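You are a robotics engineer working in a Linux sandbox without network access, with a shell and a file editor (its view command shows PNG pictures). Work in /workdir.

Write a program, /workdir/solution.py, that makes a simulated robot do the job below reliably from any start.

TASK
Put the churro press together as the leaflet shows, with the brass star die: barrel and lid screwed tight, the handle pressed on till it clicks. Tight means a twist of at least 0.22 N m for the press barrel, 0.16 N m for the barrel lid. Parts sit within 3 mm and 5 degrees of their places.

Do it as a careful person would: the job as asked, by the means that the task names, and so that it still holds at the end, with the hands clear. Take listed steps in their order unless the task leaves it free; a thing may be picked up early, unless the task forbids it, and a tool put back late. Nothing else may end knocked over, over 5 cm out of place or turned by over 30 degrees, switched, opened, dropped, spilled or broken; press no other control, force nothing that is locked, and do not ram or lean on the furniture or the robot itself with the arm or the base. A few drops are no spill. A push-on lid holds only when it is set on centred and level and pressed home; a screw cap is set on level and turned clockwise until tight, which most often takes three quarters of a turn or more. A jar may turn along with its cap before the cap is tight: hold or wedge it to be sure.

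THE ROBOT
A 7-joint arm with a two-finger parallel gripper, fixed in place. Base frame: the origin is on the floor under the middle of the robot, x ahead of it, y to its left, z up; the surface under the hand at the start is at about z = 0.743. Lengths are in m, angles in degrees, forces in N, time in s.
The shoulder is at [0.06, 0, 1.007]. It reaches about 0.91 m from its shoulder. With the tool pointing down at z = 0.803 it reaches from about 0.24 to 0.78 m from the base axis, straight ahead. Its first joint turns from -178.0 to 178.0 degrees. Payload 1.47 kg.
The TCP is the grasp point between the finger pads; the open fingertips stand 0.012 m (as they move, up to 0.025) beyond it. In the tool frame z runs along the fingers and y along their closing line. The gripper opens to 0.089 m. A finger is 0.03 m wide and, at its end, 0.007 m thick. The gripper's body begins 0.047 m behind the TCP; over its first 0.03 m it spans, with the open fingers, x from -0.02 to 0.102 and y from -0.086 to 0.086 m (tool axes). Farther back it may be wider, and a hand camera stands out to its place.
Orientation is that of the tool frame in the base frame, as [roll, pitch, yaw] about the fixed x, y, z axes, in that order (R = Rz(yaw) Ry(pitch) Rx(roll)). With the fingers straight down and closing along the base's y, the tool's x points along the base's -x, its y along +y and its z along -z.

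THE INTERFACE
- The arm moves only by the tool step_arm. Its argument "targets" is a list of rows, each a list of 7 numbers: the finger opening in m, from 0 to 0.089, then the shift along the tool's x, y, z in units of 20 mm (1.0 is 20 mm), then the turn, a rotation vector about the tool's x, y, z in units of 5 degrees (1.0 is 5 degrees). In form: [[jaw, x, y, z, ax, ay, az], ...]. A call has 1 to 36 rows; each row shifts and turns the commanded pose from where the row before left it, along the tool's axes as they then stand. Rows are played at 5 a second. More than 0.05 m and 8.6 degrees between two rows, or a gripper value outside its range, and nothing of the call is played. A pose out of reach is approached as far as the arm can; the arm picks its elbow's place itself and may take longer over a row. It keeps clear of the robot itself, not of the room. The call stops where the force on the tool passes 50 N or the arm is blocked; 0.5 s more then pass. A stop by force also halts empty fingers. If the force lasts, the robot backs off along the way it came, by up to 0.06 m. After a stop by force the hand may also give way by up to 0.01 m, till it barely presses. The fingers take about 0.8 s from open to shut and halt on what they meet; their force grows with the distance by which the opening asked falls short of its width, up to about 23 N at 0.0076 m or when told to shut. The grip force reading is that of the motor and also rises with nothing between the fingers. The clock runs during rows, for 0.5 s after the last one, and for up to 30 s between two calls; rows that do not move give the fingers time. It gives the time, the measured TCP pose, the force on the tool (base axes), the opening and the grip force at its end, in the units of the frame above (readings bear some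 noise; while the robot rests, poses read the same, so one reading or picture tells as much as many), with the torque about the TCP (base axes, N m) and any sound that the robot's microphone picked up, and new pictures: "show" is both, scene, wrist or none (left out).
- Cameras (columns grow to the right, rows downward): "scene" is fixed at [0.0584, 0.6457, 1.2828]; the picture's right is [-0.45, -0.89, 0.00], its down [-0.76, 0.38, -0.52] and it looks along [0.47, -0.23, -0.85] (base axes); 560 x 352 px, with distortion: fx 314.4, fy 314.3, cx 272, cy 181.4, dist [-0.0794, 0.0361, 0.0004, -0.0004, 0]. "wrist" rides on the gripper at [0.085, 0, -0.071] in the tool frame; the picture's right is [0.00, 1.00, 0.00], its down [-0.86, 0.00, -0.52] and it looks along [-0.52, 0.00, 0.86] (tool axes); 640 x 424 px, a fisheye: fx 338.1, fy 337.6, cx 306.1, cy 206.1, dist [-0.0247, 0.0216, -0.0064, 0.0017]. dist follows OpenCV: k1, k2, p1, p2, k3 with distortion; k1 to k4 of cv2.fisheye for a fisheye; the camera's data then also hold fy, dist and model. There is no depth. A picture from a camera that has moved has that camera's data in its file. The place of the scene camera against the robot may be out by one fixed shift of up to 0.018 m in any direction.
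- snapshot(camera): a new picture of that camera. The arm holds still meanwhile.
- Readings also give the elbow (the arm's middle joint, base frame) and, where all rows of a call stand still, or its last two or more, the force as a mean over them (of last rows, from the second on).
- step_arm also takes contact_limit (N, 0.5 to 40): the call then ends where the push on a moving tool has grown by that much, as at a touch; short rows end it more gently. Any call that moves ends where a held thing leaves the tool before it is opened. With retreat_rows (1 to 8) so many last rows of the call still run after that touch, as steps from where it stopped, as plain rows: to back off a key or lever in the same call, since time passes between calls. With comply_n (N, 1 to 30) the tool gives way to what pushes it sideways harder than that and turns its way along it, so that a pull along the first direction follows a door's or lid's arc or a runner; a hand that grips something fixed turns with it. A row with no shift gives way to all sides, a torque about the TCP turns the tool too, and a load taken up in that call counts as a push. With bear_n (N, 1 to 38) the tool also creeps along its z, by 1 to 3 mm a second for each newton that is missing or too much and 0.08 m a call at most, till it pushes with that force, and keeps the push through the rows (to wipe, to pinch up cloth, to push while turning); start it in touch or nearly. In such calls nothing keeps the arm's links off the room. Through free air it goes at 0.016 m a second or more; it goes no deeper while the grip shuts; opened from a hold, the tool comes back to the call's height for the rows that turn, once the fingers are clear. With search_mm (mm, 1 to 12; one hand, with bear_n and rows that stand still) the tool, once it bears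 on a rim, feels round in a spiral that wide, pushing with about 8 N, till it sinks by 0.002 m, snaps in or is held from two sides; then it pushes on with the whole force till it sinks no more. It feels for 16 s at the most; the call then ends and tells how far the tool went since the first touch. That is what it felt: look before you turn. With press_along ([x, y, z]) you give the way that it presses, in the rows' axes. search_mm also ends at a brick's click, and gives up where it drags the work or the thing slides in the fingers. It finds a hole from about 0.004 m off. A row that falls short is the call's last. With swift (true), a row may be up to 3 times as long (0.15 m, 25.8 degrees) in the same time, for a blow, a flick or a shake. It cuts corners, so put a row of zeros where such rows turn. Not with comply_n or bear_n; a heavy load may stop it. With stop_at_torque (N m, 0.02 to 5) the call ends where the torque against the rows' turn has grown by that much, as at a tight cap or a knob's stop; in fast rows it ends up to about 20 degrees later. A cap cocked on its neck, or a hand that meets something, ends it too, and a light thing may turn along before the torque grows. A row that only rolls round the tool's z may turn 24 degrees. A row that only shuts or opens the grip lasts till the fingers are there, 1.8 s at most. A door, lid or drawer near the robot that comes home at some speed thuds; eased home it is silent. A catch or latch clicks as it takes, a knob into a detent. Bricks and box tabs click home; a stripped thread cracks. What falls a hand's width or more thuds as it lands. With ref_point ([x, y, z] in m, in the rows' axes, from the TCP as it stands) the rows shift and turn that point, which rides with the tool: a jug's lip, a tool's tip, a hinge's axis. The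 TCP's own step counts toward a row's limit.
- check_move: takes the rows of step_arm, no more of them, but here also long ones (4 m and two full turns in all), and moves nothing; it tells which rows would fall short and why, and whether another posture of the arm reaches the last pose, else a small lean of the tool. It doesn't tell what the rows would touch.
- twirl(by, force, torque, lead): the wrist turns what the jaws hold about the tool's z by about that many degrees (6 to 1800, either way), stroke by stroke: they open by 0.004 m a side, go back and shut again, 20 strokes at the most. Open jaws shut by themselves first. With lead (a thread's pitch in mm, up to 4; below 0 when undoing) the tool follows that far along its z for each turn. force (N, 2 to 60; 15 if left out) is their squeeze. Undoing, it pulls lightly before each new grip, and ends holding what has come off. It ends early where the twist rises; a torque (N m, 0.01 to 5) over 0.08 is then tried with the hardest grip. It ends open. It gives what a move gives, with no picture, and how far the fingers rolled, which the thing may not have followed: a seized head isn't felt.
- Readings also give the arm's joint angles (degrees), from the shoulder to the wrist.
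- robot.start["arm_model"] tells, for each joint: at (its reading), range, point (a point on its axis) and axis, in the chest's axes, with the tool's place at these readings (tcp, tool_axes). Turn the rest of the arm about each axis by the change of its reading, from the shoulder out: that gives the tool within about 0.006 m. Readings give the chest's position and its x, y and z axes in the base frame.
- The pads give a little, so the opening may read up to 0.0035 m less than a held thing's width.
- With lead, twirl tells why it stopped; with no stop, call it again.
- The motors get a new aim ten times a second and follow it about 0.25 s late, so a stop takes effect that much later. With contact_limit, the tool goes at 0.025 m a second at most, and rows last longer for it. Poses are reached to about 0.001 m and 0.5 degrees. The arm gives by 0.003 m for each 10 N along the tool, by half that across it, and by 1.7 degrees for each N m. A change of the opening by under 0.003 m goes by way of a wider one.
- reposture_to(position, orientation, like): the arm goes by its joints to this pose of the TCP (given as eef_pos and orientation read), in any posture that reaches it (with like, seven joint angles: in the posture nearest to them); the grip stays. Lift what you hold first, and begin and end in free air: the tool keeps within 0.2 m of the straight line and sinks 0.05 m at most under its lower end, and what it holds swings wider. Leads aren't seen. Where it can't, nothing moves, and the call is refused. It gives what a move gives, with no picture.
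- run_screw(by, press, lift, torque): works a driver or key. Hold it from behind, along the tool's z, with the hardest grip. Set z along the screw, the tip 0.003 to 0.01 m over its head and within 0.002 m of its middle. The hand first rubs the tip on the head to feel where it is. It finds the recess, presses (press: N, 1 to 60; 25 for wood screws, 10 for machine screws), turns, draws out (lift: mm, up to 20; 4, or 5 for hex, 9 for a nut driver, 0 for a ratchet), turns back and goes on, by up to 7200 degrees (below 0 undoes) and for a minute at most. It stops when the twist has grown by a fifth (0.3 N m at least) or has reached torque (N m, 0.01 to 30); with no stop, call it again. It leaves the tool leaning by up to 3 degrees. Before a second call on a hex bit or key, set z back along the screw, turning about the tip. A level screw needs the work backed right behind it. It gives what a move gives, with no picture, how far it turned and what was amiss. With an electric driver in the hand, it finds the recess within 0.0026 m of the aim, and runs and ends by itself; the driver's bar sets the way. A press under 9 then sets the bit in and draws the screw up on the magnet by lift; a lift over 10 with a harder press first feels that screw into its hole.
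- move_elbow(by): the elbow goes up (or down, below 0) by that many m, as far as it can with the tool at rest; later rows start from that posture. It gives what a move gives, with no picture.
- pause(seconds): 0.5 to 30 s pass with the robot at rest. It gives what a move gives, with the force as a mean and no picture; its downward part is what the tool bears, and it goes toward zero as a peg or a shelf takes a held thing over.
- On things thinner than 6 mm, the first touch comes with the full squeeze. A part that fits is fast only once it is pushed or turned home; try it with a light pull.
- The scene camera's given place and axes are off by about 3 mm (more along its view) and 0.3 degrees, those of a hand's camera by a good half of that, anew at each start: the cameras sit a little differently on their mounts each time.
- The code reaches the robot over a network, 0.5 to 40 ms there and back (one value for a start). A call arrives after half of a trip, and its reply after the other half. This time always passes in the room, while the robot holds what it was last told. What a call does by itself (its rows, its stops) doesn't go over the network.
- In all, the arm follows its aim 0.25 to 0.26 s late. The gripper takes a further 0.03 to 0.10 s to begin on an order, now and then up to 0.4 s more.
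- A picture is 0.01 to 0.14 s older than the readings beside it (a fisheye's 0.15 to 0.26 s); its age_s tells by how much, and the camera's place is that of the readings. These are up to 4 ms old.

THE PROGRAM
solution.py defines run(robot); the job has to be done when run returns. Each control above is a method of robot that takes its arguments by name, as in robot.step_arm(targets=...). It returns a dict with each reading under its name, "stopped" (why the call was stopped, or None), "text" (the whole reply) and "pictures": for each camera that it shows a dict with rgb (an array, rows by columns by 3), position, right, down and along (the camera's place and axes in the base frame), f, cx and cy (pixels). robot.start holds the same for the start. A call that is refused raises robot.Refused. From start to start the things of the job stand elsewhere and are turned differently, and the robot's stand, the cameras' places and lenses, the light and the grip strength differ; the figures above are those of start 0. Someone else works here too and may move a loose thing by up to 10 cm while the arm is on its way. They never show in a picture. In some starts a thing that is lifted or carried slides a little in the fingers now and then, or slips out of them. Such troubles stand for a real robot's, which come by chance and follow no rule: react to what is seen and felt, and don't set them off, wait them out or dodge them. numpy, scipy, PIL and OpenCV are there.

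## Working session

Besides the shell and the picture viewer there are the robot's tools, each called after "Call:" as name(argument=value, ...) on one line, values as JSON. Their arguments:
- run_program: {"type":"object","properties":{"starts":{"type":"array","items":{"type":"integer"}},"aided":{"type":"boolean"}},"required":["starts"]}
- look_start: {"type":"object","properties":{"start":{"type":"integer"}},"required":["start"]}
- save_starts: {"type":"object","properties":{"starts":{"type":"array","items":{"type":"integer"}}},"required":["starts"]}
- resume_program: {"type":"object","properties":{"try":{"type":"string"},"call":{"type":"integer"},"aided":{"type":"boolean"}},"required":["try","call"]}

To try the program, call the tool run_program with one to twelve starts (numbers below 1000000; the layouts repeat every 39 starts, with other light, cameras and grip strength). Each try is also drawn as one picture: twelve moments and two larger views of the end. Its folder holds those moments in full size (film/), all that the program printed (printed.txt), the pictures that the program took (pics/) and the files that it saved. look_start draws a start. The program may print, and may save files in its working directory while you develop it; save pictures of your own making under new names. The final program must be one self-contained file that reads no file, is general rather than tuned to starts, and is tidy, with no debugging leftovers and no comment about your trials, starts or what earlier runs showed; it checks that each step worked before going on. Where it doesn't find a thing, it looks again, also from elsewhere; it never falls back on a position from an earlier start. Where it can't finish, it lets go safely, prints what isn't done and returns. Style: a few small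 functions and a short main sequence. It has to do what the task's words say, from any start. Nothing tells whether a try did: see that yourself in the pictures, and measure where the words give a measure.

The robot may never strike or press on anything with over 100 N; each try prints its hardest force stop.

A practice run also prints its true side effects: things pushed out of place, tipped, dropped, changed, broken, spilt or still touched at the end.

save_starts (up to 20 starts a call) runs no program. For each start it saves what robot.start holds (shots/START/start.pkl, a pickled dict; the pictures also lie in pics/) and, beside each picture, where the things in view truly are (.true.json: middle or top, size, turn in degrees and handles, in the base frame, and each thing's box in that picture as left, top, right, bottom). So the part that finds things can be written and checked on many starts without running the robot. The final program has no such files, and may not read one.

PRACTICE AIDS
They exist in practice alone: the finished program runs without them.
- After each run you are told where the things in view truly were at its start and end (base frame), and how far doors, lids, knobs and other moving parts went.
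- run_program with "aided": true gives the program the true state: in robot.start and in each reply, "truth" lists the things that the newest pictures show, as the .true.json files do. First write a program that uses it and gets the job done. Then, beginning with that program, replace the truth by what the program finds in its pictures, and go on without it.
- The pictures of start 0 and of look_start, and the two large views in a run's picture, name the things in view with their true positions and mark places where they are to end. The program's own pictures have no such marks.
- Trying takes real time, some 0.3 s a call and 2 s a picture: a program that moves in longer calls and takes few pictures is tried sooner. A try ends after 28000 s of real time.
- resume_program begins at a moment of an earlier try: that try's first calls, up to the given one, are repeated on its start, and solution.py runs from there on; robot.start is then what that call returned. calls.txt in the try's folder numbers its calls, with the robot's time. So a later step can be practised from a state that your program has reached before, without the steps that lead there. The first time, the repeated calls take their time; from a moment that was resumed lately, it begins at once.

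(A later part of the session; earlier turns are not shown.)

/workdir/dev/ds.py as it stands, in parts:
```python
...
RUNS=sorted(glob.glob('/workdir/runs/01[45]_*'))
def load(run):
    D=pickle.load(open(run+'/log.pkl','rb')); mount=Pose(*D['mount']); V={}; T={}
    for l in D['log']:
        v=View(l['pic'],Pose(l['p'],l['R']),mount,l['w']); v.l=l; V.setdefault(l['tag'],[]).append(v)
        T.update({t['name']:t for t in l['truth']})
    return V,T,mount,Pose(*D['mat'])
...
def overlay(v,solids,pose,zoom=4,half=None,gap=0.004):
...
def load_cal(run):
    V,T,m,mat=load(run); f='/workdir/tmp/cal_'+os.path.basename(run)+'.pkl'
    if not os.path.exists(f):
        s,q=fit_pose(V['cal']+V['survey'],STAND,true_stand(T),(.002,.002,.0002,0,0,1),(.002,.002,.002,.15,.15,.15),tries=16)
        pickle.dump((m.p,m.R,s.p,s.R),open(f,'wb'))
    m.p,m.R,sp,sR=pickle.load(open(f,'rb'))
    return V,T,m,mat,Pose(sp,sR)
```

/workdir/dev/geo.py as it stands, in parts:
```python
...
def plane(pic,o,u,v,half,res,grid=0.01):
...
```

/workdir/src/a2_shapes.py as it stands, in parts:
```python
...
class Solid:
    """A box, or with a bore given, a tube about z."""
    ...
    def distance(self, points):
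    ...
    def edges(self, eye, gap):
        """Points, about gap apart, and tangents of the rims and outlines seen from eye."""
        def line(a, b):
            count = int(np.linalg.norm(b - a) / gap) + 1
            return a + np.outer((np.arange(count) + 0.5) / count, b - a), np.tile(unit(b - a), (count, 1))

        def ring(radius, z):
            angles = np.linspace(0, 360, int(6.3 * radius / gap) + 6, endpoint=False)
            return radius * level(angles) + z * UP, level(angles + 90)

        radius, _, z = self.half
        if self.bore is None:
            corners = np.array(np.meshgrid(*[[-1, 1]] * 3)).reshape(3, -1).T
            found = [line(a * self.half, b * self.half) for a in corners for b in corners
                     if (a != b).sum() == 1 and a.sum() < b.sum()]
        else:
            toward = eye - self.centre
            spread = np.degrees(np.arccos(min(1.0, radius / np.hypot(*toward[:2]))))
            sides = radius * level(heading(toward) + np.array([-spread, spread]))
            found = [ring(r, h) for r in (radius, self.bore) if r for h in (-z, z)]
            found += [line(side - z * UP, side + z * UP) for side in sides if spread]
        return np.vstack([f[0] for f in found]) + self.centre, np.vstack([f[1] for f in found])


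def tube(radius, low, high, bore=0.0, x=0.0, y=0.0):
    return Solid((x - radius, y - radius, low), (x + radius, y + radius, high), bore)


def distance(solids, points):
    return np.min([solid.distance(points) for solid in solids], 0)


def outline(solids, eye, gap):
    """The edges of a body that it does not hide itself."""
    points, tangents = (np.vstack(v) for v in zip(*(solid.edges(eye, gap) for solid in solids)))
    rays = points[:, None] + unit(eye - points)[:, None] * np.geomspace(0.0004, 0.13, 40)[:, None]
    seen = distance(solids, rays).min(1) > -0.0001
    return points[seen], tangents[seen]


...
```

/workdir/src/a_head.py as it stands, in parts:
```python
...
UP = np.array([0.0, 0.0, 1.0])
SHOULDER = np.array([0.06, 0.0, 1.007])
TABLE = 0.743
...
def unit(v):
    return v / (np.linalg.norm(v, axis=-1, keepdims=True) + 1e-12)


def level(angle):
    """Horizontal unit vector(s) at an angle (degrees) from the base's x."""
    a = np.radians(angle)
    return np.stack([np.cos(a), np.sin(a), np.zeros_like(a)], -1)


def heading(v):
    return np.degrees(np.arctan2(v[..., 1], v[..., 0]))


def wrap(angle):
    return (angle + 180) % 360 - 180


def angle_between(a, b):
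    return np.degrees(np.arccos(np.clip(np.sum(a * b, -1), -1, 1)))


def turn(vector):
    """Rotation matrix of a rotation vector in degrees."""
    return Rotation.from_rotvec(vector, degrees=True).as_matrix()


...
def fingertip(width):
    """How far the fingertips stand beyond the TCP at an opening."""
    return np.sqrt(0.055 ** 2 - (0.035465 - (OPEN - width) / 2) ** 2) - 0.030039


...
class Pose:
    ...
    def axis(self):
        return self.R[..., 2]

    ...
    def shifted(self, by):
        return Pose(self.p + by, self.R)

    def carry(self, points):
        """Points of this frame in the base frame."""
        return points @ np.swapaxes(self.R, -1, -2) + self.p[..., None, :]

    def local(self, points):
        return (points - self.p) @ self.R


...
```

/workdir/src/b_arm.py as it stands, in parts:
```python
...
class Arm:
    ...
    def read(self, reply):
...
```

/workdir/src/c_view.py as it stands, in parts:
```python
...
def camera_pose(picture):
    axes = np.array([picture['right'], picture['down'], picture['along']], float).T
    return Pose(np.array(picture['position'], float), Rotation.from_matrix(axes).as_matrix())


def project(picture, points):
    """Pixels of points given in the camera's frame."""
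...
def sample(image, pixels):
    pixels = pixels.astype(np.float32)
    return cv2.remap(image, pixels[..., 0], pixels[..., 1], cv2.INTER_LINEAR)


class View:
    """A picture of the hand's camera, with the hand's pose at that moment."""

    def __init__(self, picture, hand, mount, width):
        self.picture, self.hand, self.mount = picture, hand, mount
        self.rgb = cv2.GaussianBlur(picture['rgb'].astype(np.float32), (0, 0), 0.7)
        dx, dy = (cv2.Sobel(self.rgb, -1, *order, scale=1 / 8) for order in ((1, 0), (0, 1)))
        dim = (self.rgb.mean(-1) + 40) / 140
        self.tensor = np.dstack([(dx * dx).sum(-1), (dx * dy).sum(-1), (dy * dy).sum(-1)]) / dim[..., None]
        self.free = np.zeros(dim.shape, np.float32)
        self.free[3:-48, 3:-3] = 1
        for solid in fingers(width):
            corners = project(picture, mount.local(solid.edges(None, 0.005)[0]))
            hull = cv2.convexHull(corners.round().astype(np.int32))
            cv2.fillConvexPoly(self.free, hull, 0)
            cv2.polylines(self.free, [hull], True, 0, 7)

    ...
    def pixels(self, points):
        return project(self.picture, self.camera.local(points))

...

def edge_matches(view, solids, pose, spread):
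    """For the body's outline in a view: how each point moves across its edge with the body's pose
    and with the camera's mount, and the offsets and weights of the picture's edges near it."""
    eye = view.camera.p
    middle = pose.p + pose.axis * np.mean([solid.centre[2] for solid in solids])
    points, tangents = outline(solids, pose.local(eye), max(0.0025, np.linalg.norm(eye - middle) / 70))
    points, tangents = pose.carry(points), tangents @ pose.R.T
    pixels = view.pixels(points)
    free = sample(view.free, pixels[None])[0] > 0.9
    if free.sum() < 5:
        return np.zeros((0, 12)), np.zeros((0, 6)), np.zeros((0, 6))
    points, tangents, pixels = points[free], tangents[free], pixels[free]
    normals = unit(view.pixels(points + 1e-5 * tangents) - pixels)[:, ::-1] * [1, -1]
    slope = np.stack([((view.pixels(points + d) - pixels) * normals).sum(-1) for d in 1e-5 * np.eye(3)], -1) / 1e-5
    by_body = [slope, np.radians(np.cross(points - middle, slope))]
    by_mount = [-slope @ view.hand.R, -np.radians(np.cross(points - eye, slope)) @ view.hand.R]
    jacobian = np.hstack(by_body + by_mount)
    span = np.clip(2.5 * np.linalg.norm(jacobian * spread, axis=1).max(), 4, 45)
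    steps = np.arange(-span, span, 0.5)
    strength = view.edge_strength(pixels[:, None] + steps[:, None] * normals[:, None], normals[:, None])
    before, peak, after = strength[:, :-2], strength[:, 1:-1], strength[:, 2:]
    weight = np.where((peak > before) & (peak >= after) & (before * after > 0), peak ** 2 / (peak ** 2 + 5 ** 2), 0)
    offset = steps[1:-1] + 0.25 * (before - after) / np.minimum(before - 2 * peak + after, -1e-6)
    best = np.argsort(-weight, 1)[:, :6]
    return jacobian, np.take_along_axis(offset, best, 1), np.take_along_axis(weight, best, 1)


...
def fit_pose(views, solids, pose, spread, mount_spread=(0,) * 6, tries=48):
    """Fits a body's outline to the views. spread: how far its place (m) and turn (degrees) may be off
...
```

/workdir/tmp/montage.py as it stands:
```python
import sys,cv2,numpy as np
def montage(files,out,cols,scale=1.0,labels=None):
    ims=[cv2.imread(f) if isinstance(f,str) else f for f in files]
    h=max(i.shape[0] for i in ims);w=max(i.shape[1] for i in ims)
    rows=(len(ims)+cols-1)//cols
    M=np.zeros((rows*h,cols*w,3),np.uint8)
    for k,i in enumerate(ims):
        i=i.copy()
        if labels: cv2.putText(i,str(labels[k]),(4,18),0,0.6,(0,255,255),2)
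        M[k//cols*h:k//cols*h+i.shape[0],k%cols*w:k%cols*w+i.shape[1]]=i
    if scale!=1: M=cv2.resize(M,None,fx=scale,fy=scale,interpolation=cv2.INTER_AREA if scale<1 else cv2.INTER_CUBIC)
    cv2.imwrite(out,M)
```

View /workdir/tmp/m1.png

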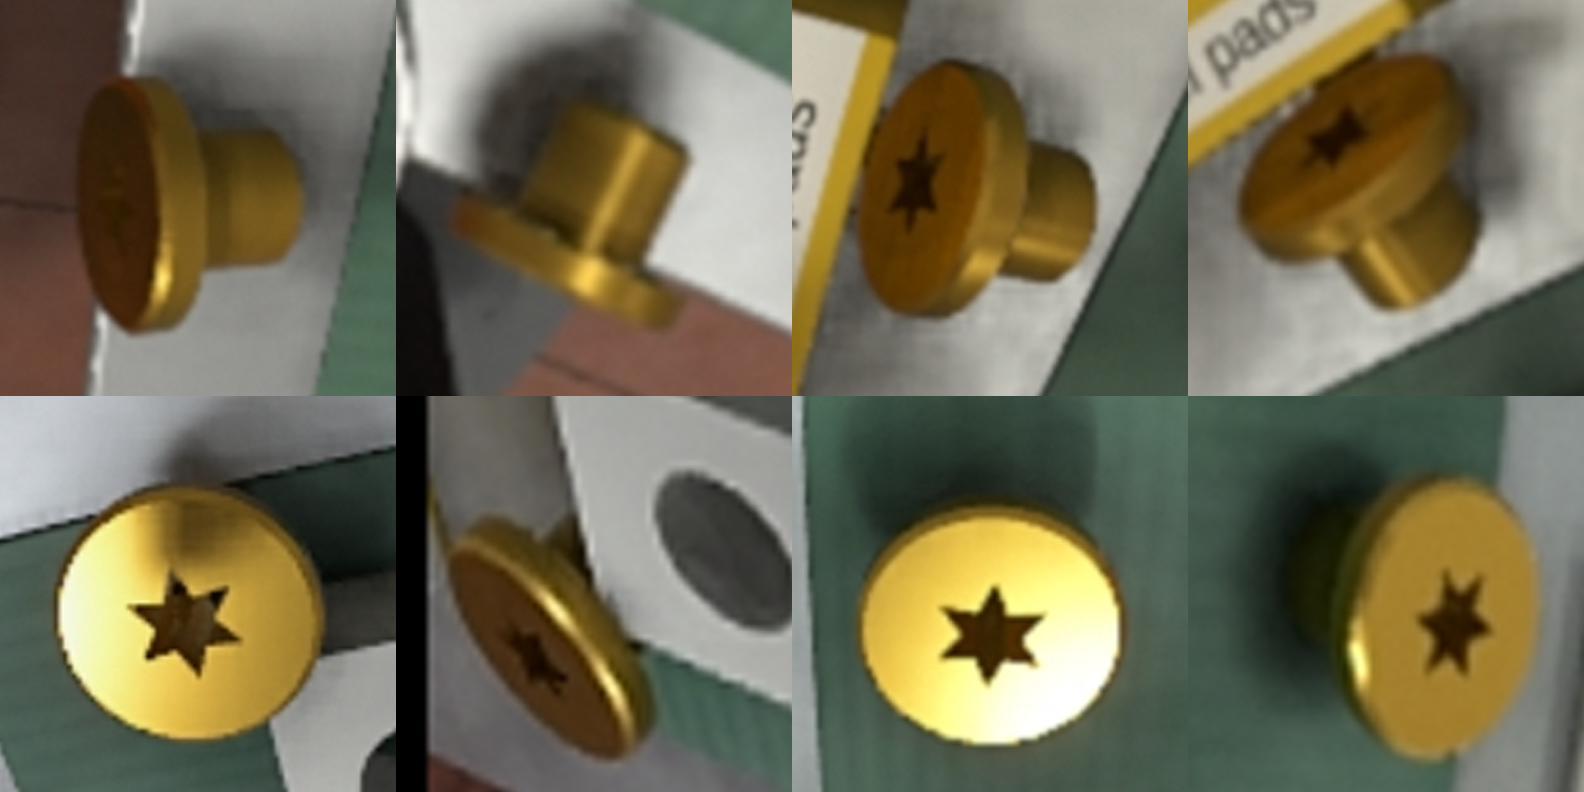

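```bash
cd /workdir; cat > tmp/t6.py <<'E'
exec(open('dev/ds.py').read())
C={}
faces={'barrel seal':(.0265,.028,.004),'star die':(.012,.02,.032),'press barrel':(.026,.0266,.11),'press plunger':(.008,.021,.015),'barrel lid':(.008,.026,.023),'drip dish':(.0,.022,.003),'round die':(.008,.02,.032),'descaler tub':(.015,.02,.041),'scourer pack':(0,.02,.034)}
rng=np.random.default_rng(0)
for run in RUNS:
    V,T,m,mat,st=load_cal(run); vs=V['survey']
    def get(P,vs):
        return np.vstack([sample(v.rgb,v.pixels(P)[None])[0][sample(v.free,v.pixels(P)[None])[0]>.9] for v in vs])
    P=mat.carry(rng.uniform(-1,1,(400,3))*[.16,.25,0]); c=get(P,vs); c=c[(c[:,1]>1.12*c[:,0])&(c[:,1]>1.05*c[:,2])]; ref=np.median(c,0); C.setdefault('ref',[]).append(ref[None])
    gain=np.array([66,98,80])/ref
    add=lambda n,c:C.setdefault(n,[]).append(c*gain)
    add('mat',c)
    for n,(a,b,z) in faces.items():
        t=T.get(n)
        if not t or t['tilt']>2: continue
        P=np.array([*t['centre'][:2],t['foot_top_z'][0]+z])+rng.uniform(a,b,(60,1))*level(rng.uniform(0,360,60))
        add(n,get(P,vs+V.get(n,[])))
    t=T['wooden handle']; add('wood',get(np.array(t['centre'])+[0,0,.006]+rng.uniform(.015,.044,(60,1))*rng.choice([-1,1],(60,1))*level(float(t['yaw'])),vs+V['wooden handle']))
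    add('plate',get(st.carry(rng.uniform([-.06,-.07,.01],[.06,-.045,.01],(60,3))),vs+V['cal']))
    add('neck',get(st.carry(.019*level(rng.uniform(0,360,60))+.066*UP),vs+V['cal']))
    add('table',get(mat.carry(rng.uniform([-.2,-.2,-.003],[-.18,.2,-.003],(60,3))),vs))
    t=T['round die']; add('holder',get(np.array([*t['centre'][:2],.772])+mat.R[:,1]*rng.uniform(.03,.05,(30,1)),vs))
    t=T.get('churro press leaflet')
    if t: print(mat.local(np.array(t['centre']))[:2].round(3),round(wrap(t['yaw']+90-heading(mat.R[:,0]))),end=' ')
print(); print('ref',np.vstack(C.pop('ref')).round().astype(int).tolist())
for n,c in C.items():
    c=np.vstack(c); r,g,b=c.T+6; f=np.stack([np.log(r/g),np.log(g/b),c.mean(1)],1)
    print('%-14s'%n,*['%s'%np.percentile(f[:,k],[2,15,50,85,98]).round(2) for k in range(3)])
E
python3 tmp/t6.py
```

```text
[0.331 0.062] 1 [0.333 0.045] 5 [0.334 0.011] -1 [0.332 0.046] 5 [0.333 0.052] -9 [0.324 0.099] 1 [0.318 0.054] 0 [0.333 0.046] -3 [0.305 0.009] 0 [0.321 0.03 ] 5 [ 0.313 -0.004] -5 [0.307 0.007] -5 [0.341 0.029] -7 [0.331 0.043] -5 [0.333 0.036] 1 [0.293 0.04 ] 3 [ 0.334 -0.025] -9 [0.296 0.008] -2 
ref [[75, 96, 85], [77, 99, 86], [64, 84, 71], [70, 92, 76], [81, 104, 82], [71, 94, 79], [59, 80, 71], [60, 80, 70], [74, 104, 94], [84, 113, 96], [68, 83, 69], [67, 83, 68], [72, 99, 89], [66, 89, 81], [83, 104, 89], [69, 85, 69], [67, 84, 71], [62, 84, 76]]
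mat            [-0.42 -0.4  -0.37 -0.34 -0.28] [0.16 0.18 0.19 0.21 0.22] [ 49.24  67.92  81.31  95.53 107.91]
press barrel   [-0.17 -0.15 -0.13 -0.11 -0.08] [0.03 0.05 0.06 0.07 0.09] [ 91.82 106.89 128.34 164.17 198.19]
press plunger  [-0.15 -0.12 -0.11 -0.1  -0.1 ] [0.07 0.09 0.1  0.1  0.12] [ 98.65 141.97 171.01 191.38 209.26]
barrel lid     [-0.15 -0.13 -0.12 -0.11 -0.09] [0.02 0.03 0.04 0.05 0.06] [38.99 44.61 52.62 63.54 76.57]
round die      [-0.14 -0.13 -0.12 -0.11 -0.1 ] [0.03 0.04 0.05 0.06 0.06] [111.09 124.31 147.47 191.12 226.1 ]
descaler tub   [-0.81 -0.78 -0.71 -0.57 -0.3 ] [0.2  0.35 0.41 0.44 0.46] [ 54.83  63.14  74.09  85.35 131.71]
scourer pack   [-0.14 -0.1   0.04  0.06  0.08] [0.06 0.15 1.01 1.26 1.36] [ 73.43 101.43 138.03 176.62 212.93]
wood           [0.07 0.1  0.13 0.16 0.18] [0.33 0.37 0.42 0.45 0.47] [ 74.42  91.9  112.06 134.11 156.39]
plate          [0.02 0.48 0.73 0.86 0.94] [0.05 0.07 0.1  0.13 0.16] [ 56.89  69.34  82.14 103.92 137.62]
neck           [-0.17 -0.14 -0.13 -0.11 -0.09] [0.   0.04 0.05 0.06 0.09] [107.7  123.14 159.55 237.45 280.12]
table          [-0.16 -0.15 -0.13 -0.12  0.08] [0.02 0.04 0.04 0.05 0.54] [ 54.41 118.71 163.03 208.09 249.49]
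holder         [-0.13 -0.12 -0.11 -0.11 -0.1 ] [0.06 0.08 0.09 0.09 0.1 ] [141.01 161.33 175.05 195.15 215.5 ]
barrel seal    [0.31 0.38 0.43 0.54 0.6 ] [0.36 0.45 0.51 0.64 0.82] [ 70.78  80.83  95.01 112.94 125.89]
star die       [-0.09  0.08  0.12  0.14  0.16] [0.46 0.85 0.97 1.02 1.1 ] [ 53.21  79.66  93.91 134.72 211.43]
drip dish      [-0.18 -0.14 -0.13 -0.12 -0.1 ] [0.01 0.03 0.04 0.06 0.08] [ 82.07 114.95 149.96 202.83 262.27]
```

```bash
cd /workdir; cat > src/a3_parts.py <<'E'


# ---------------------------------------------------------------- the parts

# Colours as ranges of log(red / green), log(green / blue) and brightness, with the mat as reference.
MAT_RGB = np.array([75.0, 98.0, 83.5])
GREEN = (-0.36, -0.12), (0.07, 0.24), (15, 170)
STEEL = (-0.09, 0.08), (-0.07, 0.07), (78, 400)
WHITE = (-0.04, 0.07), (0.02, 0.11), (85, 400)
BLACK = (-0.07, 0.08), (-0.07, 0.07), (15, 100)
WOOD = (0.14, 0.38), (0.22, 0.52), (45, 220)
RED = (0.15, 1.4), (-0.1, 0.2), (25, 220)
ORANGE = (0.36, 1.1), (0.26, 1.1), (40, 220)
BRASS = (0.0, 0.8), (0.5, 2.0), (25, 300)


def ring(radius, z, count=12):
    return radius * level(np.arange(count) * 360 / count) + z * UP


@dataclass(eq=False)
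class Part:
    """A part in its own frame: origin in the middle of its underside, z up its axis."""
    name: str
    solids: list
    colour: tuple
    spots: np.ndarray               # where that colour shows from above
    rests: tuple = ((0, 0.0),)      # ways to lie: tilt, and height of the origin over the mat
    period: float = 0               # turn about z that brings it back onto itself; 0 if round
    seat: float = 0.0               # height of the origin over the mat in the finished press
    mouth: float = 0.0              # that height where it first meets the press
    width: float = 0.0              # between the fingers
    grip: tuple = (0, 0)            # heights on the axis between which the fingers may hold it
    reach: float = 0.0              # how far down the axis the fingertips go
    torque: float = 0.0             # for a thread: the twist that it is tightened to

    @property
    def height(self):
        return max(solid.centre[2] + solid.half[2] for solid in self.solids)


# The stand's frame: origin on the mat under the neck, x along the bridge, -y toward the front.
PLATE_TOP = 0.010
NECK = [tube(0.024, 0.054, 0.066, bore=0.0147), tube(0.0147, 0.054, 0.0643, bore=0.0137)]
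STAND = Part('stand', NECK + [
    Solid((-0.068, -0.095, 0.002), (0.068, 0.045, PLATE_TOP)),
    Solid((-0.064, -0.0116, 0.048), (0.064, 0.0116, 0.0535)), tube(0.034, 0.049, 0.0537, bore=0.0137),
    *(tube(0.0068, PLATE_TOP, 0.048, x=x) for x in (-0.055, 0.055)),
    *(tube(0.0039, 0.0535, 0.0545, x=x) for x in (-0.055, 0.055))],
    RED, ring(0.06, PLATE_TOP, 24) - [0, 0.025, 0], period=360)
NECK_ONLY = Part('neck', NECK, RED, ring(0.04, PLATE_TOP))

SEAL = Part('seal', [tube(0.0295, 0.0008, 0.0039, bore=0.0248)], ORANGE, ring(0.0272, 0.003),
            rests=((0, 0.0), (0, 0.004), (0, 0.008)), seat=0.054, mouth=0.066,
            width=0.059, grip=(0, 0.004), reach=0.0003)
DIE = Part('star die', [tube(0.0125, 0.001, 0.024), tube(0.0228, 0.0245, 0.031)], BRASS, ring(0.016, 0.029),
           rests=((0, 0.0), (66, 0.009)), seat=0.042, mouth=0.066,
           width=0.046, grip=(0.024, 0.032), reach=0.020)
BARREL = Part('barrel', [tube(0.028, 0.0005, 0.1096, bore=0.0245)], STEEL, ring(0.0262, 0.1096),
              seat=0.058, mouth=0.074, width=0.056, grip=(0.05, 0.11), reach=0.082, torque=0.30)
PLUNGER = Part('plunger', [tube(0.024, 0.002, 0.015), tube(0.0049, 0.015, 0.1305)], WHITE, ring(0.016, 0.015),
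               seat=0.074, mouth=0.168, width=0.010, grip=(0.10, 0.132), reach=0.112)
LID = Part('lid', [tube(0.024, 0.001, 0.01), tube(0.0287, 0.01, 0.0232, bore=0.0051)], BLACK, ring(0.018, 0.023),
           seat=0.1605, mouth=0.206, width=0.058, grip=(0.01, 0.023), reach=0.009, torque=0.23)
HANDLE = Part('handle', [tube(0.0098, 0, 0.0207), Solid((-0.0475, -0.0086, 0.002), (0.0475, 0.0086, 0.0167))], WOOD,
              np.array([(x, 0, 0.014) for x in (-0.04, -0.03, -0.02, 0.02, 0.03, 0.04)]), period=180,
              seat=0.1945, mouth=0.206, width=0.022, grip=(0, 0.021), reach=0.003)
DISH = Part('drip dish', [tube(0.029, 0, 0.017, bore=0.026), tube(0.026, 0, 0.0035)], STEEL,
            np.vstack([ring(0.0275, 0.017), ring(0.01, 0.004)]), seat=PLATE_TOP, mouth=PLATE_TOP,
            width=0.058, grip=(0, 0.017), reach=0.004)
PARTS = [SEAL, DIE, BARREL, PLUNGER, LID, HANDLE, DISH]
E
python3 - <<'E'
s=open('/workdir/src/c_view.py').read()
s=s.replace('''    def __init__(self, picture, hand, mount, width):
        self.picture, self.hand, self.mount = picture, hand, mount
        self.rgb = cv2.GaussianBlur(picture['rgb'].astype(np.float32), (0, 0), 0.7)
''','''    def __init__(self, picture, hand, mount, width, gain):
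        self.picture, self.hand, self.mount = picture, hand, mount
        self.rgb = cv2.GaussianBlur((picture['rgb'] * gain).astype(np.float32), (0, 0), 0.7)
''')
s=s.replace('''class View:''','''def has_colour(rgb, colour):
    r, g, b = np.moveaxis(rgb + 6, -1, 0)
    values = np.log(r / g), np.log(g / b), rgb.mean(-1)
    return np.all([(low < v) & (v < high) for v, (low, high) in zip(values, colour)], 0)


class View:''')
s=s.replace('''def edge_matches(''','''def colour_share(views, part, poses):
    """For each pose: the share of the part's spots that show its colour."""
    hits = seen = 0
    for view in views:
        pixels = view.pixels(poses.carry(part.spots).reshape(-1, len(part.spots), 3))
        free = sample(view.free, pixels) > 0.9
        hits, seen = hits + (free & has_colour(sample(view.rgb, pixels), part.colour)).sum(1), seen + free.sum(1)
    return hits / np.maximum(seen, 3)


def edge_matches(''')
open('/workdir/src/c_view.py','w').write(s)
s=open('/workdir/src/a2_shapes.py').read()
s=s.replace("def ring(radius, z):","def rim(radius, z):").replace("found = [ring(r, h)","found = [rim(r, h)")
open('/workdir/src/a2_shapes.py','w').write(s)
s=open('/workdir/dev/ds.py').read()
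s=s.replace("""    for l in D['log']:
        v=View(l['pic'],Pose(l['p'],l['R']),mount,l['w'])""","""    gain=find_mat([l['pic'] for l in D['log'][:5]])[1]
    for l in D['log']:
        v=View(l['pic'],Pose(l['p'],l['R']),mount,l['w'],gain)""").replace("V['survey'],STAND,","V['survey'],STAND.solids,")
s+="""
TN={'seal':'barrel seal','star die':'star die','barrel':'press barrel','plunger':'press plunger','lid':'barrel lid','handle':'wooden handle','drip dish':'drip dish','stand':'churro press stand'}
"""
open('/workdir/dev/ds.py','w').write(s)
E
cat > src/d_survey.py <<'E'


# ---------------------------------------------------------------- finding things

def grid(half, cell):
    x, y = (np.arange(-round(h / cell), round(h / cell) + 1) * cell for h in half)
    return np.dstack([*np.meshgrid(x, y), np.zeros((len(y), len(x)))])


def find_mat(pictures):
    """The mat's pose (x away from the robot) and the gains that give it its usual colour, or None."""
    points = grid((0.9, 1.0), 0.005) + TABLE * UP
    colours = np.array([sample(p['rgb'], project(p, camera_pose(p).local(points))) for p in pictures], float)
    r, g, b = np.moveaxis(colours, -1, 0)
    green = (g > 1.12 * r) & (g > 1.05 * b) & (g > 30)
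    labels, count = ndimage.label(ndimage.binary_opening(green.any(0), iterations=2))
    mat = labels == 1 + np.argmax(np.bincount(labels.ravel(), minlength=2)[1:])
    if mat.sum() < 2000:
        return None
    (x, y), size, angle = cv2.minAreaRect(points[mat][:, :2].astype(np.float32))
    centre, yaw = np.array([x, y, TABLE]), angle + 90.0 * (size[0] > size[1])
    yaw += 180 * (level(yaw) @ (centre - SHOULDER) < 0)
    return Pose(centre, turn(yaw * UP)), MAT_RGB / np.median(colours[green[:, :, :] & mat][:, :], 0)


class Survey:
    """Several views from above, laid over each other in level layers over the mat."""
    CELL, STEP, HALF = 0.002, 0.004, (0.28, 0.40)

    def __init__(self, views, mat):
        self.views, self.mat, self.layers = views, mat, {}
        self.points = grid(self.HALF, self.CELL)

    def flatten(self, view, z):
        """The view's colours on the level plane z over the mat, and where it sees that plane."""
        coarse = view.pixels(self.mat.carry(self.points[::10, ::10] + z * UP))
        rows, columns = np.indices(self.points.shape[:2]) / 10
        pixels = sample(coarse.astype(np.float32), np.dstack([columns, rows]))
        return sample(view.rgb, pixels), sample(view.free, pixels) > 0.9

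    def edges(self, index):
        """Edge directions (as doubled angles) on which the views agree in one layer."""
        if index not in self.layers:
            total = count = 0
            for view in self.views:
                rgb, free = self.flatten(view, index * self.STEP)
                dx, dy = (cv2.Sobel(rgb, -1, *order, scale=1 / 8) for order in ((1, 0), (0, 1)))
                xx, xy, yy = (cv2.transform(v, np.ones((1, 3))) for v in (dx * dx, dx * dy, dy * dy))
                total, count = total + free * (xx - yy + 2j * xy) / (xx + yy + 8 ** 2), count + free
            self.layers[index] = (total / np.maximum(count, 2)).astype(np.complex64)
        return self.layers[index]

    def match(self, part, rest):
        """How well the part, lying as rest, fits the edges at each place on the mat."""
        points, tangents = outline(part.solids, rest.local(100 * UP), 0.006)
        points, tangents = rest.carry(points), tangents @ rest.R.T
        score = np.zeros(self.points.shape[:2], np.float32)
        for point, tangent in zip(points, tangents):
            layer = self.edges(round(point[2] / self.STEP))
            agree = (layer * np.complex64(-(tangent[0] - 1j * tangent[1]) ** 2)).real
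            score += np.roll(agree, -np.round(point[1::-1] / self.CELL).astype(int), (0, 1))
        return score / len(points)

    def candidates(self, part, rests):
        found = []
        for tilt, height in rests:
            for yaw in np.arange(0, 360 if tilt % 180 else part.period, 12) if tilt % 180 or part.period else [0]:
                rest = Pose(height * UP, turn(yaw * UP) @ turn([0, tilt, 0]))
                score = self.match(part, rest)
                peaks = np.flatnonzero(score == cv2.dilate(score, np.ones((9, 9))))
                peaks = peaks[np.argsort(-score.flat[peaks])[:25]]
                poses = self.mat @ rest.shifted(self.points.reshape(-1, 3)[peaks])
                shares = colour_share(self.views, part, poses)
                found += [(s, Pose(p, poses.R)) for s, p in zip(score.flat[peaks] * shares, poses.p)]
        return [pose for _, pose in sorted(found, key=lambda f: -f[0])]

    def find(self, part, rests=None):
        """The part's likeliest pose and how well it fits."""
        tried, best = [], (None, 0.0)
        for guess in self.candidates(part, rests or part.rests)[:12]:
            if len(tried) < 3 and all(np.linalg.norm(guess.p - p) > 0.008 for p in tried):
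                tried.append(guess.p)
                spin = 5 if part.period or guess.axis[2] < 0.9 else 0
                pose, quality = fit_pose(self.views, part.solids, guess, (0.002, 0.002, 0.002, 5, 5, spin), tries=24)
                best = max(best, (pose, quality * colour_share(self.views, part, pose)[0]), key=lambda f: f[1])
        return best

    def find_stand(self):
        neck = self.candidates(NECK_ONLY, NECK_ONLY.rests)[0]
        poses = Pose(neck.p, turn(np.outer(np.arange(0, 360, 3), UP)))
        shares = ndimage.uniform_filter1d(colour_share(self.views, STAND, poses), 9, mode='wrap')
        guess = Pose(neck.p, poses.R[shares.argmax()])
        pose, quality = fit_pose(self.views, STAND.solids, guess, (0.003, 0.003, 0, 0, 0, 6))
        return pose, quality * colour_share(self.views, STAND, pose)[0]
E
sed -i 's/colours\[green\[:, :, :\] \& mat\]\[:, :\]/colours[green \& mat]/' src/d_survey.py
cat > tmp/t7.py <<'E'
exec(open('dev/ds.py').read())
import time
for run in RUNS[int(sys.argv[1])::2]:
    V,T,m,mat,st=load_cal(run); t0=time.time()
    S=Survey(V['survey'],mat); p,q=S.find_stand()
    out='%s stand %.1fmm %.1fdeg q%.2f |'%(run[-7:],np.linalg.norm(p.p-st.p)*1e3,wrap(heading(p.R[:,0])-heading(st.R[:,0])),q)
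    for part in PARTS:
        t=T[TN[part.name]]; p,q=S.find(part)
        if p is None: out+=' %s NONE'%part.name; continue
        e=np.linalg.norm(p.p+p.axis*t['size'][2]/2-t['centre'])*1e3
        out+=' %s %.1f %.0f/%d q%.2f%s'%(part.name[-4:],e,angle_between(p.axis,UP),t['tilt'],q,'!!!' if e>3 else '')
    print(out,'%.0fs'%(time.time()-t0),flush=True)
E
rm tmp/cal_*; export OMP_NUM_THREADS=1; python3 tmp/t7.py 0 > tmp/o0 2>&1 & OMP_NUM_THREADS=1 python3 tmp/t7.py 1 > tmp/o1 2>&1; wait; cat tmp/o0 tmp/o1
```

```text
Traceback (most recent call last):
  File "/workdir/tmp/t7.py", line 1, in <module>
    exec(open('dev/ds.py').read())
    ~~~~^^^^^^^^^^^^^^^^^^^^^^^^^^
  File "<string>", line 4, in <module>
  File "<string>", line 91, in <module>
NameError: name 'dataclass' is not defined
Traceback (most recent call last):
  File "/workdir/tmp/t7.py", line 1, in <module>
    exec(open('dev/ds.py').read())
    ~~~~^^^^^^^^^^^^^^^^^^^^^^^^^^
  File "<string>", line 4, in <module>
  File "<string>", line 91, in <module>
NameError: name 'dataclass' is not defined
```

```bash
cd /workdir; mv src/a_head.py src/a1_head.py; export OMP_NUM_THREADS=1; python3 tmp/t7.py 0 > tmp/o0 2>&1 & OMP_NUM_THREADS=1 python3 tmp/t7.py 1 > tmp/o1 2>&1; wait; cat tmp/o0 tmp/o1
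```

```text
<string>:161: RuntimeWarning: divide by zero encountered in scalar divide
_start0 stand 0.1mm 0.1deg q0.45 | seal 1.5 9/10 q0.69  die 1.2 7/11 q0.55 rrel 0.6 0/0 q0.52 nger 1.5 0/0 q0.64 lid 0.9 2/0 q0.64 ndle 2.0 9/0 q0.51 dish 0.5 3/5 q0.40 5s
_start2 stand 0.1mm 0.0deg q0.50 | seal 0.8 13/15 q0.76  die 2.5 1/0 q0.48 rrel 0.9 0/0 q0.59 nger 0.3 0/0 q0.66 lid 0.4 1/0 q0.65 ndle 0.4 3/0 q0.58 dish 1.4 4/0 q0.52 6s
_start6 stand 0.1mm 0.2deg q0.48 | seal 1.9 1/0 q0.68  die 1.1 67/66 q0.39 rrel 0.8 0/0 q0.54 nger 0.7 0/0 q0.71 lid 2.1 1/0 q0.66 ndle 0.4 1/0 q0.70 dish 1.3 1/0 q0.56 5s
start42 stand 0.1mm -0.1deg q0.50 | seal 1.6 0/0 q0.87  die 0.4 1/0 q0.53 rrel 0.6 0/0 q0.56 nger 1.2 0/0 q0.74 lid 0.9 1/0 q0.72 ndle 0.5 3/0 q0.68 dish 1.0 2/0 q0.52 5s
start49 stand 0.0mm 0.0deg q0.47 | seal 1.8 0/0 q0.81  die 0.7 1/0 q0.67 rrel 0.6 0/0 q0.52 nger 0.7 0/0 q0.69 lid 1.0 1/0 q0.57 ndle 1.0 1/0 q0.50 dish 1.8 5/4 q0.50 5s
start56 stand 0.1mm 0.1deg q0.51 | seal 1.9 9/10 q0.76  die 1.4 0/0 q0.64 rrel 1.3 5/5 q0.46 nger 1.0 0/0 q0.69 lid 1.0 1/0 q0.73 ndle 1.1 2/0 q0.60 dish 0.8 3/0 q0.58 4s
start64 stand 0.1mm 0.1deg q0.46 | seal 1.7 8/8 q0.73  die 1.9 2/0 q0.57 rrel 0.5 0/0 q0.58 nger 0.6 0/0 q0.69 lid 0.7 1/0 q0.63 ndle 0.3 1/0 q0.56 dish 0.4 0/0 q0.50 4s
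start71 stand 0.2mm 0.1deg q0.49 | seal 1.4 12/14 q0.68  die 1.6 7/9 q0.55 rrel 1.2 0/0 q0.57 nger 0.5 0/0 q0.66 lid 1.8 2/0 q0.63 ndle 0.8 3/0 q0.55 dish 1.4 4/4 q0.46 4s
start75 stand 0.1mm 0.1deg q0.52 | seal 1.4 9/10 q0.78  die 1.8 1/0 q0.59 rrel 1.0 0/0 q0.55 nger 0.4 4/5 q0.71 lid 1.1 3/0 q0.72 ndle 0.4 2/0 q0.61 dish 0.6 3/3 q0.49 4s
<string>:161: RuntimeWarning: divide by zero encountered in scalar divide
start13 stand 0.1mm 0.1deg q0.45 | seal 0.7 1/0 q0.66  die 0.3 1/0 q0.68 rrel 0.8 1/0 q0.52 nger 0.6 0/0 q0.70 lid 0.7 2/0 q0.64 ndle 0.8 2/0 q0.63 dish 1.9 3/0 q0.53 6s
_start4 stand 0.0mm 0.0deg q0.49 | seal 1.2 1/0 q0.80  die 158.5 68/66 q0.30!!! rrel 1.2 4/4 q0.47 nger 0.6 0/0 q0.68 lid 0.6 2/0 q0.64 ndle 0.3 3/4 q0.50 dish 1.3 4/0 q0.53 5s
_start7 stand 0.2mm -0.1deg q0.50 | seal 1.4 1/0 q0.69  die 1.9 1/0 q0.48 rrel 1.2 0/0 q0.55 nger 1.0 0/0 q0.69 lid 0.4 1/0 q0.75 ndle 0.6 2/4 q0.54 dish 0.9 2/0 q0.57 5s
start48 stand 0.2mm 0.1deg q0.49 | seal 2.1 9/11 q0.81  die 3.5 2/9 q0.51!!! rrel 1.1 0/0 q0.61 nger 1.5 0/0 q0.72 lid 1.2 1/0 q0.75 ndle 1.0 1/0 q0.60 dish 0.8 3/5 q0.52 5s
start50 stand 0.0mm -0.1deg q0.50 | seal 1.1 0/0 q0.65  die 2.0 1/0 q0.54 rrel 0.8 0/0 q0.68 nger 0.6 0/0 q0.71 lid 0.5 1/0 q0.72 ndle 1.0 1/0 q0.64 dish 1.4 4/0 q0.48 4s
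start59 stand 0.1mm -0.0deg q0.49 | seal 1.8 0/0 q0.68  die 1.6 1/0 q0.63 rrel 0.6 0/0 q0.68 nger 0.7 5/5 q0.69 lid 1.6 1/0 q0.75 ndle 1.0 1/0 q0.62 dish 0.5 1/0 q0.61 4s
start68 stand 0.0mm 0.1deg q0.51 | seal 1.9 1/0 q0.87  die 1.3 3/0 q0.63 rrel 0.8 0/0 q0.58 nger 0.9 0/0 q0.74 lid 1.0 1/0 q0.72 ndle 0.7 3/0 q0.70 dish 0.8 4/4 q0.51 5s
start73 stand 0.1mm 0.1deg q0.49 | seal 1.2 1/0 q0.56  die 4.0 4/10 q0.41!!! rrel 0.6 0/0 q0.52 nger 0.3 5/5 q0.60 lid 0.9 2/0 q0.65 ndle 1.4 4/0 q0.58 dish 0.4 1/0 q0.52 4s
start77 stand 0.1mm 0.0deg q0.46 | seal 1.7 0/0 q0.87  die 1.2 2/0 q0.64 rrel 0.5 0/0 q0.56 nger 0.9 0/0 q0.69 lid 1.2 2/0 q0.65 ndle 1.0 3/0 q0.54 dish 1.4 3/0 q0.55 4s
```

```bash
cd /workdir; sed -i 's|radius / np.hypot(\*toward\[:2\]))))|radius / (np.hypot(*toward[:2]) + 1e-9))))|' src/a2_shapes.py; cat > tmp/t8.py <<'E'
exec(open('dev/ds.py').read())
ims=[]
for r in ('014_start4','014_start6'):
    V,T,m,mat,st=load_cal('/workdir/runs/'+r); S=Survey(V['survey'],mat); c=np.array(T['star die']['centre'])
    for k,g in enumerate(S.candidates(DIE,DIE.rests)[:8]):
        p,q=fit_pose(S.views,DIE.solids,g,(.002,.002,.002,5,5,5),tries=24)
        print(r,k,(g.p+g.axis*.016-c).round(3),g.axis.round(2),'fit',(p.p+p.axis*.016-c).round(3),'q %.2f col %.2f'%(q,colour_share(S.views,DIE,p)[0]))
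        if k==0 and r[-1]=='4': ims+=[overlay(v,DIE.solids,p,5,40) for v in S.views[:2]]
    if r[-1]=='4':
      for v in S.views:
        u=v.pixels(c).astype(int); ims.append(cv2.resize(v.picture['rgb'][max(u[1]-40,0):u[1]+40,max(u[0]-40,0):u[0]+40,::-1],(400,400),interpolation=cv2.INTER_CUBIC))
montage(ims,'tmp/m1.png',4,0.7)
E
python3 tmp/t8.py
```

```text
014_start4 0 [-0.02   0.179  0.002] [-0.71  0.57  0.41] fit [-0.02   0.179  0.003] q 0.30 col 1.00
014_start4 1 [-0.042  0.153  0.002] [-0.71  0.57  0.41] fit [-0.043  0.153  0.003] q 0.30 col 1.00
014_start4 2 [ 0.002 -0.003  0.002] [-0.65 -0.65  0.41] fit [ 0.004 -0.004  0.   ] q 0.33 col 0.89
014_start4 3 [-0.05   0.148  0.002] [-0.57  0.71  0.41] fit [-0.051  0.148  0.003] q 0.20 col 0.97
014_start4 4 [-0.022  0.18   0.002] [-0.57  0.71  0.41] fit [-0.022  0.181  0.002] q 0.26 col 0.98
014_start4 5 [-0.061  0.211  0.002] [-0.57  0.71  0.41] fit [-0.059  0.211 -0.   ] q 0.34 col 1.00
014_start4 6 [-0.045  0.206  0.002] [0. 0. 1.] fit [-0.047  0.208  0.003] q 0.24 col 0.58
014_start4 7 [-0.014  0.186  0.002] [-0.81  0.41  0.41] fit [-0.015  0.186  0.002] q 0.17 col 0.98
014_start6 0 [ 0.    -0.001  0.002] [-0.57  0.71  0.41] fit [ 0.    -0.001  0.001] q 0.41 col 0.93
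014_start6 1 [-0.033 -0.014  0.002] [-0.71  0.57  0.41] fit [-0.033 -0.016  0.002] q 0.29 col 1.00
014_start6 2 [-0.036 -0.018  0.002] [-0.57  0.71  0.41] fit [-0.035 -0.017  0.002] q 0.26 col 1.00
014_start6 3 [0.004 0.002 0.002] [0. 0. 1.] fit [0.002 0.003 0.003] q 0.27 col 0.65
014_start6 4 [-0.043  0.038  0.002] [-0.71  0.57  0.41] fit [-0.04   0.038 -0.002] q 0.31 col 0.85
014_start6 5 [-0.004  0.017  0.002] [-0.71  0.57  0.41] fit [-0.005  0.016  0.001] q 0.23 col 0.87
014_start6 6 [-0.033  0.039  0.002] [0. 0. 1.] fit [-0.031  0.037  0.   ] q 0.27 col 0.47
014_start6 7 [-0.05   0.044  0.002] [-0.57  0.71  0.41] fit [-0.049  0.046  0.001] q 0.29 col 1.00
```

View /workdir/tmp/m1.png

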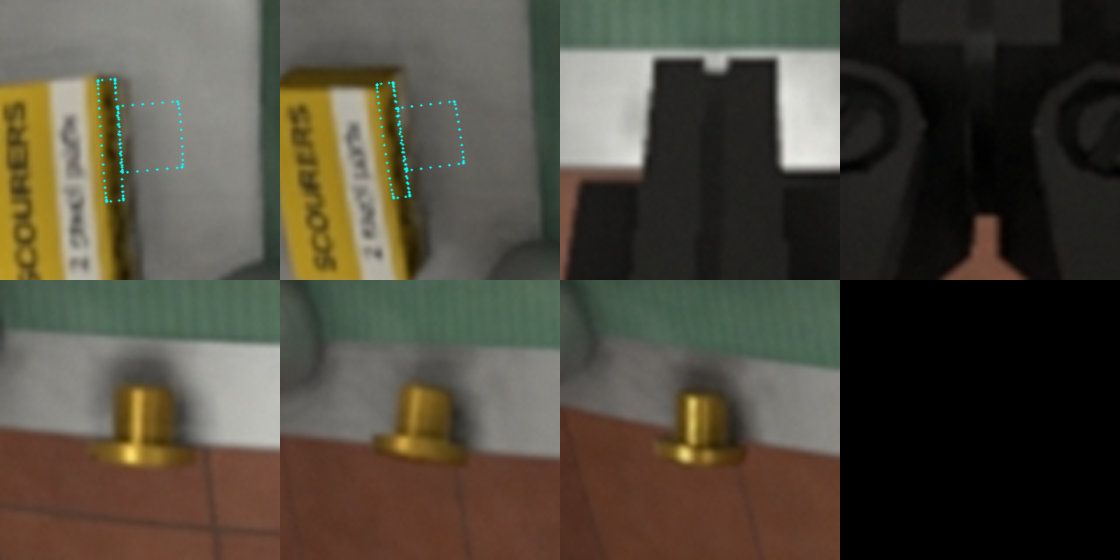

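```bash
cd /workdir; python3 - <<'E'
s=open('/workdir/src/a2_shapes.py').read()
a=s.index('def outline'); 
s=s[:a]+'''def outline(solids, eye, gap, hidden=lambda points: 1.0):
    """The edges of a body that neither it nor others (hidden: distance to them) cover."""
    points, tangents = (np.vstack(v) for v in zip(*(solid.edges(eye, gap) for solid in solids)))
    rays = points[:, None] + unit(eye - points)[:, None] * np.geomspace(0.0004, 0.16, 60)[:, None]
    seen = distance(solids, rays).min(1) > -0.0001
    seen &= np.broadcast_to(hidden(rays[:, 15:]), rays[:, 15:, 0].shape).min(1) > 0
    return points[seen], tangents[seen]


def nearest(things, points):
    """Distance of points from the nearest of the things, each a part with its pose."""
    gaps = np.ones(points.shape[:-1])
    for part, pose in things:
        local = pose.local(points)
        near = (np.abs(local[..., :2]).max(-1) < 0.14) & (local[..., 2] < part.height + 0.04)
        gaps[near] = np.minimum(gaps[near], distance(part.solids, local[near]))
    return gaps


def mirrored(boxes):
    return [Solid((a[0], min(s * a[1], s * b[1]), a[2]), (b[0], max(s * a[1], s * b[1]), b[2]))
            for a, b in boxes for s in (-1, 1)]


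def fingers(width):
    """The fingers and their links in the tool frame, the fingertips first."""
    y, z = width / 2, fingertip(width)
    return mirrored([((-0.015, y, z - 0.02), (0.015, y + 0.007, z)),
                     ((-0.015, y, z - 0.045), (0.015, y + 0.013, z - 0.018)),
                     ((-0.016, y, z - 0.07), (0.016, y + 0.026, z - 0.045)),
                     ((-0.018, y * 0.5, -0.08), (0.018, y * 0.6 + 0.058, z - 0.068))])


HAND_BODY = [Solid((-0.03, -0.045, -0.09), (0.03, 0.045, -0.05)),
             Solid((-0.04, -0.056, -0.15), (0.04, 0.056, -0.09)),
             tube(0.046, -0.25, -0.15),
             Solid((-0.062, -0.02, -0.135), (-0.04, 0.02, -0.075)),
             Solid((0.06, -0.02, -0.105), (0.108, 0.02, -0.058))]
'''
open('/workdir/src/a2_shapes.py','w').write(s)
E
cat > tmp/t9.py <<'E'
exec(open('dev/ds.py').read())
L=pickle.load(open('runs/013_start19/log.pkl','rb')); ims=[]
for l in L[:3]:
    p=l['pic']; cam=camera_pose(p); hand=Pose(l['p'],l['R']); c=project(p,cam.local(hand.p-hand.axis*0.09)); z=4
    M=np.array([[z,0,300-c[0]*z],[0,z,350-c[1]*z]]); im=cv2.warpAffine(p['rgb'][:,:,::-1].copy(),M,(600,700),flags=cv2.INTER_CUBIC)
    for s in fingers(l['w'])+HAND_BODY:
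        for q in project(p,cam.local(hand.carry(s.edges(hand.local(cam.p),0.003)[0])))@M[:,:2].T+M[:,2]: cv2.circle(im,(int(q[0]),int(q[1])),1,(255,255,0) if s.half[0]<0.019 and s.half[2]<0.025 else (0,0,255),-1)
    ims.append(im)
montage(ims,'tmp/m1.png',3)
E
python3 tmp/t9.py
```

```text
(no output)
```

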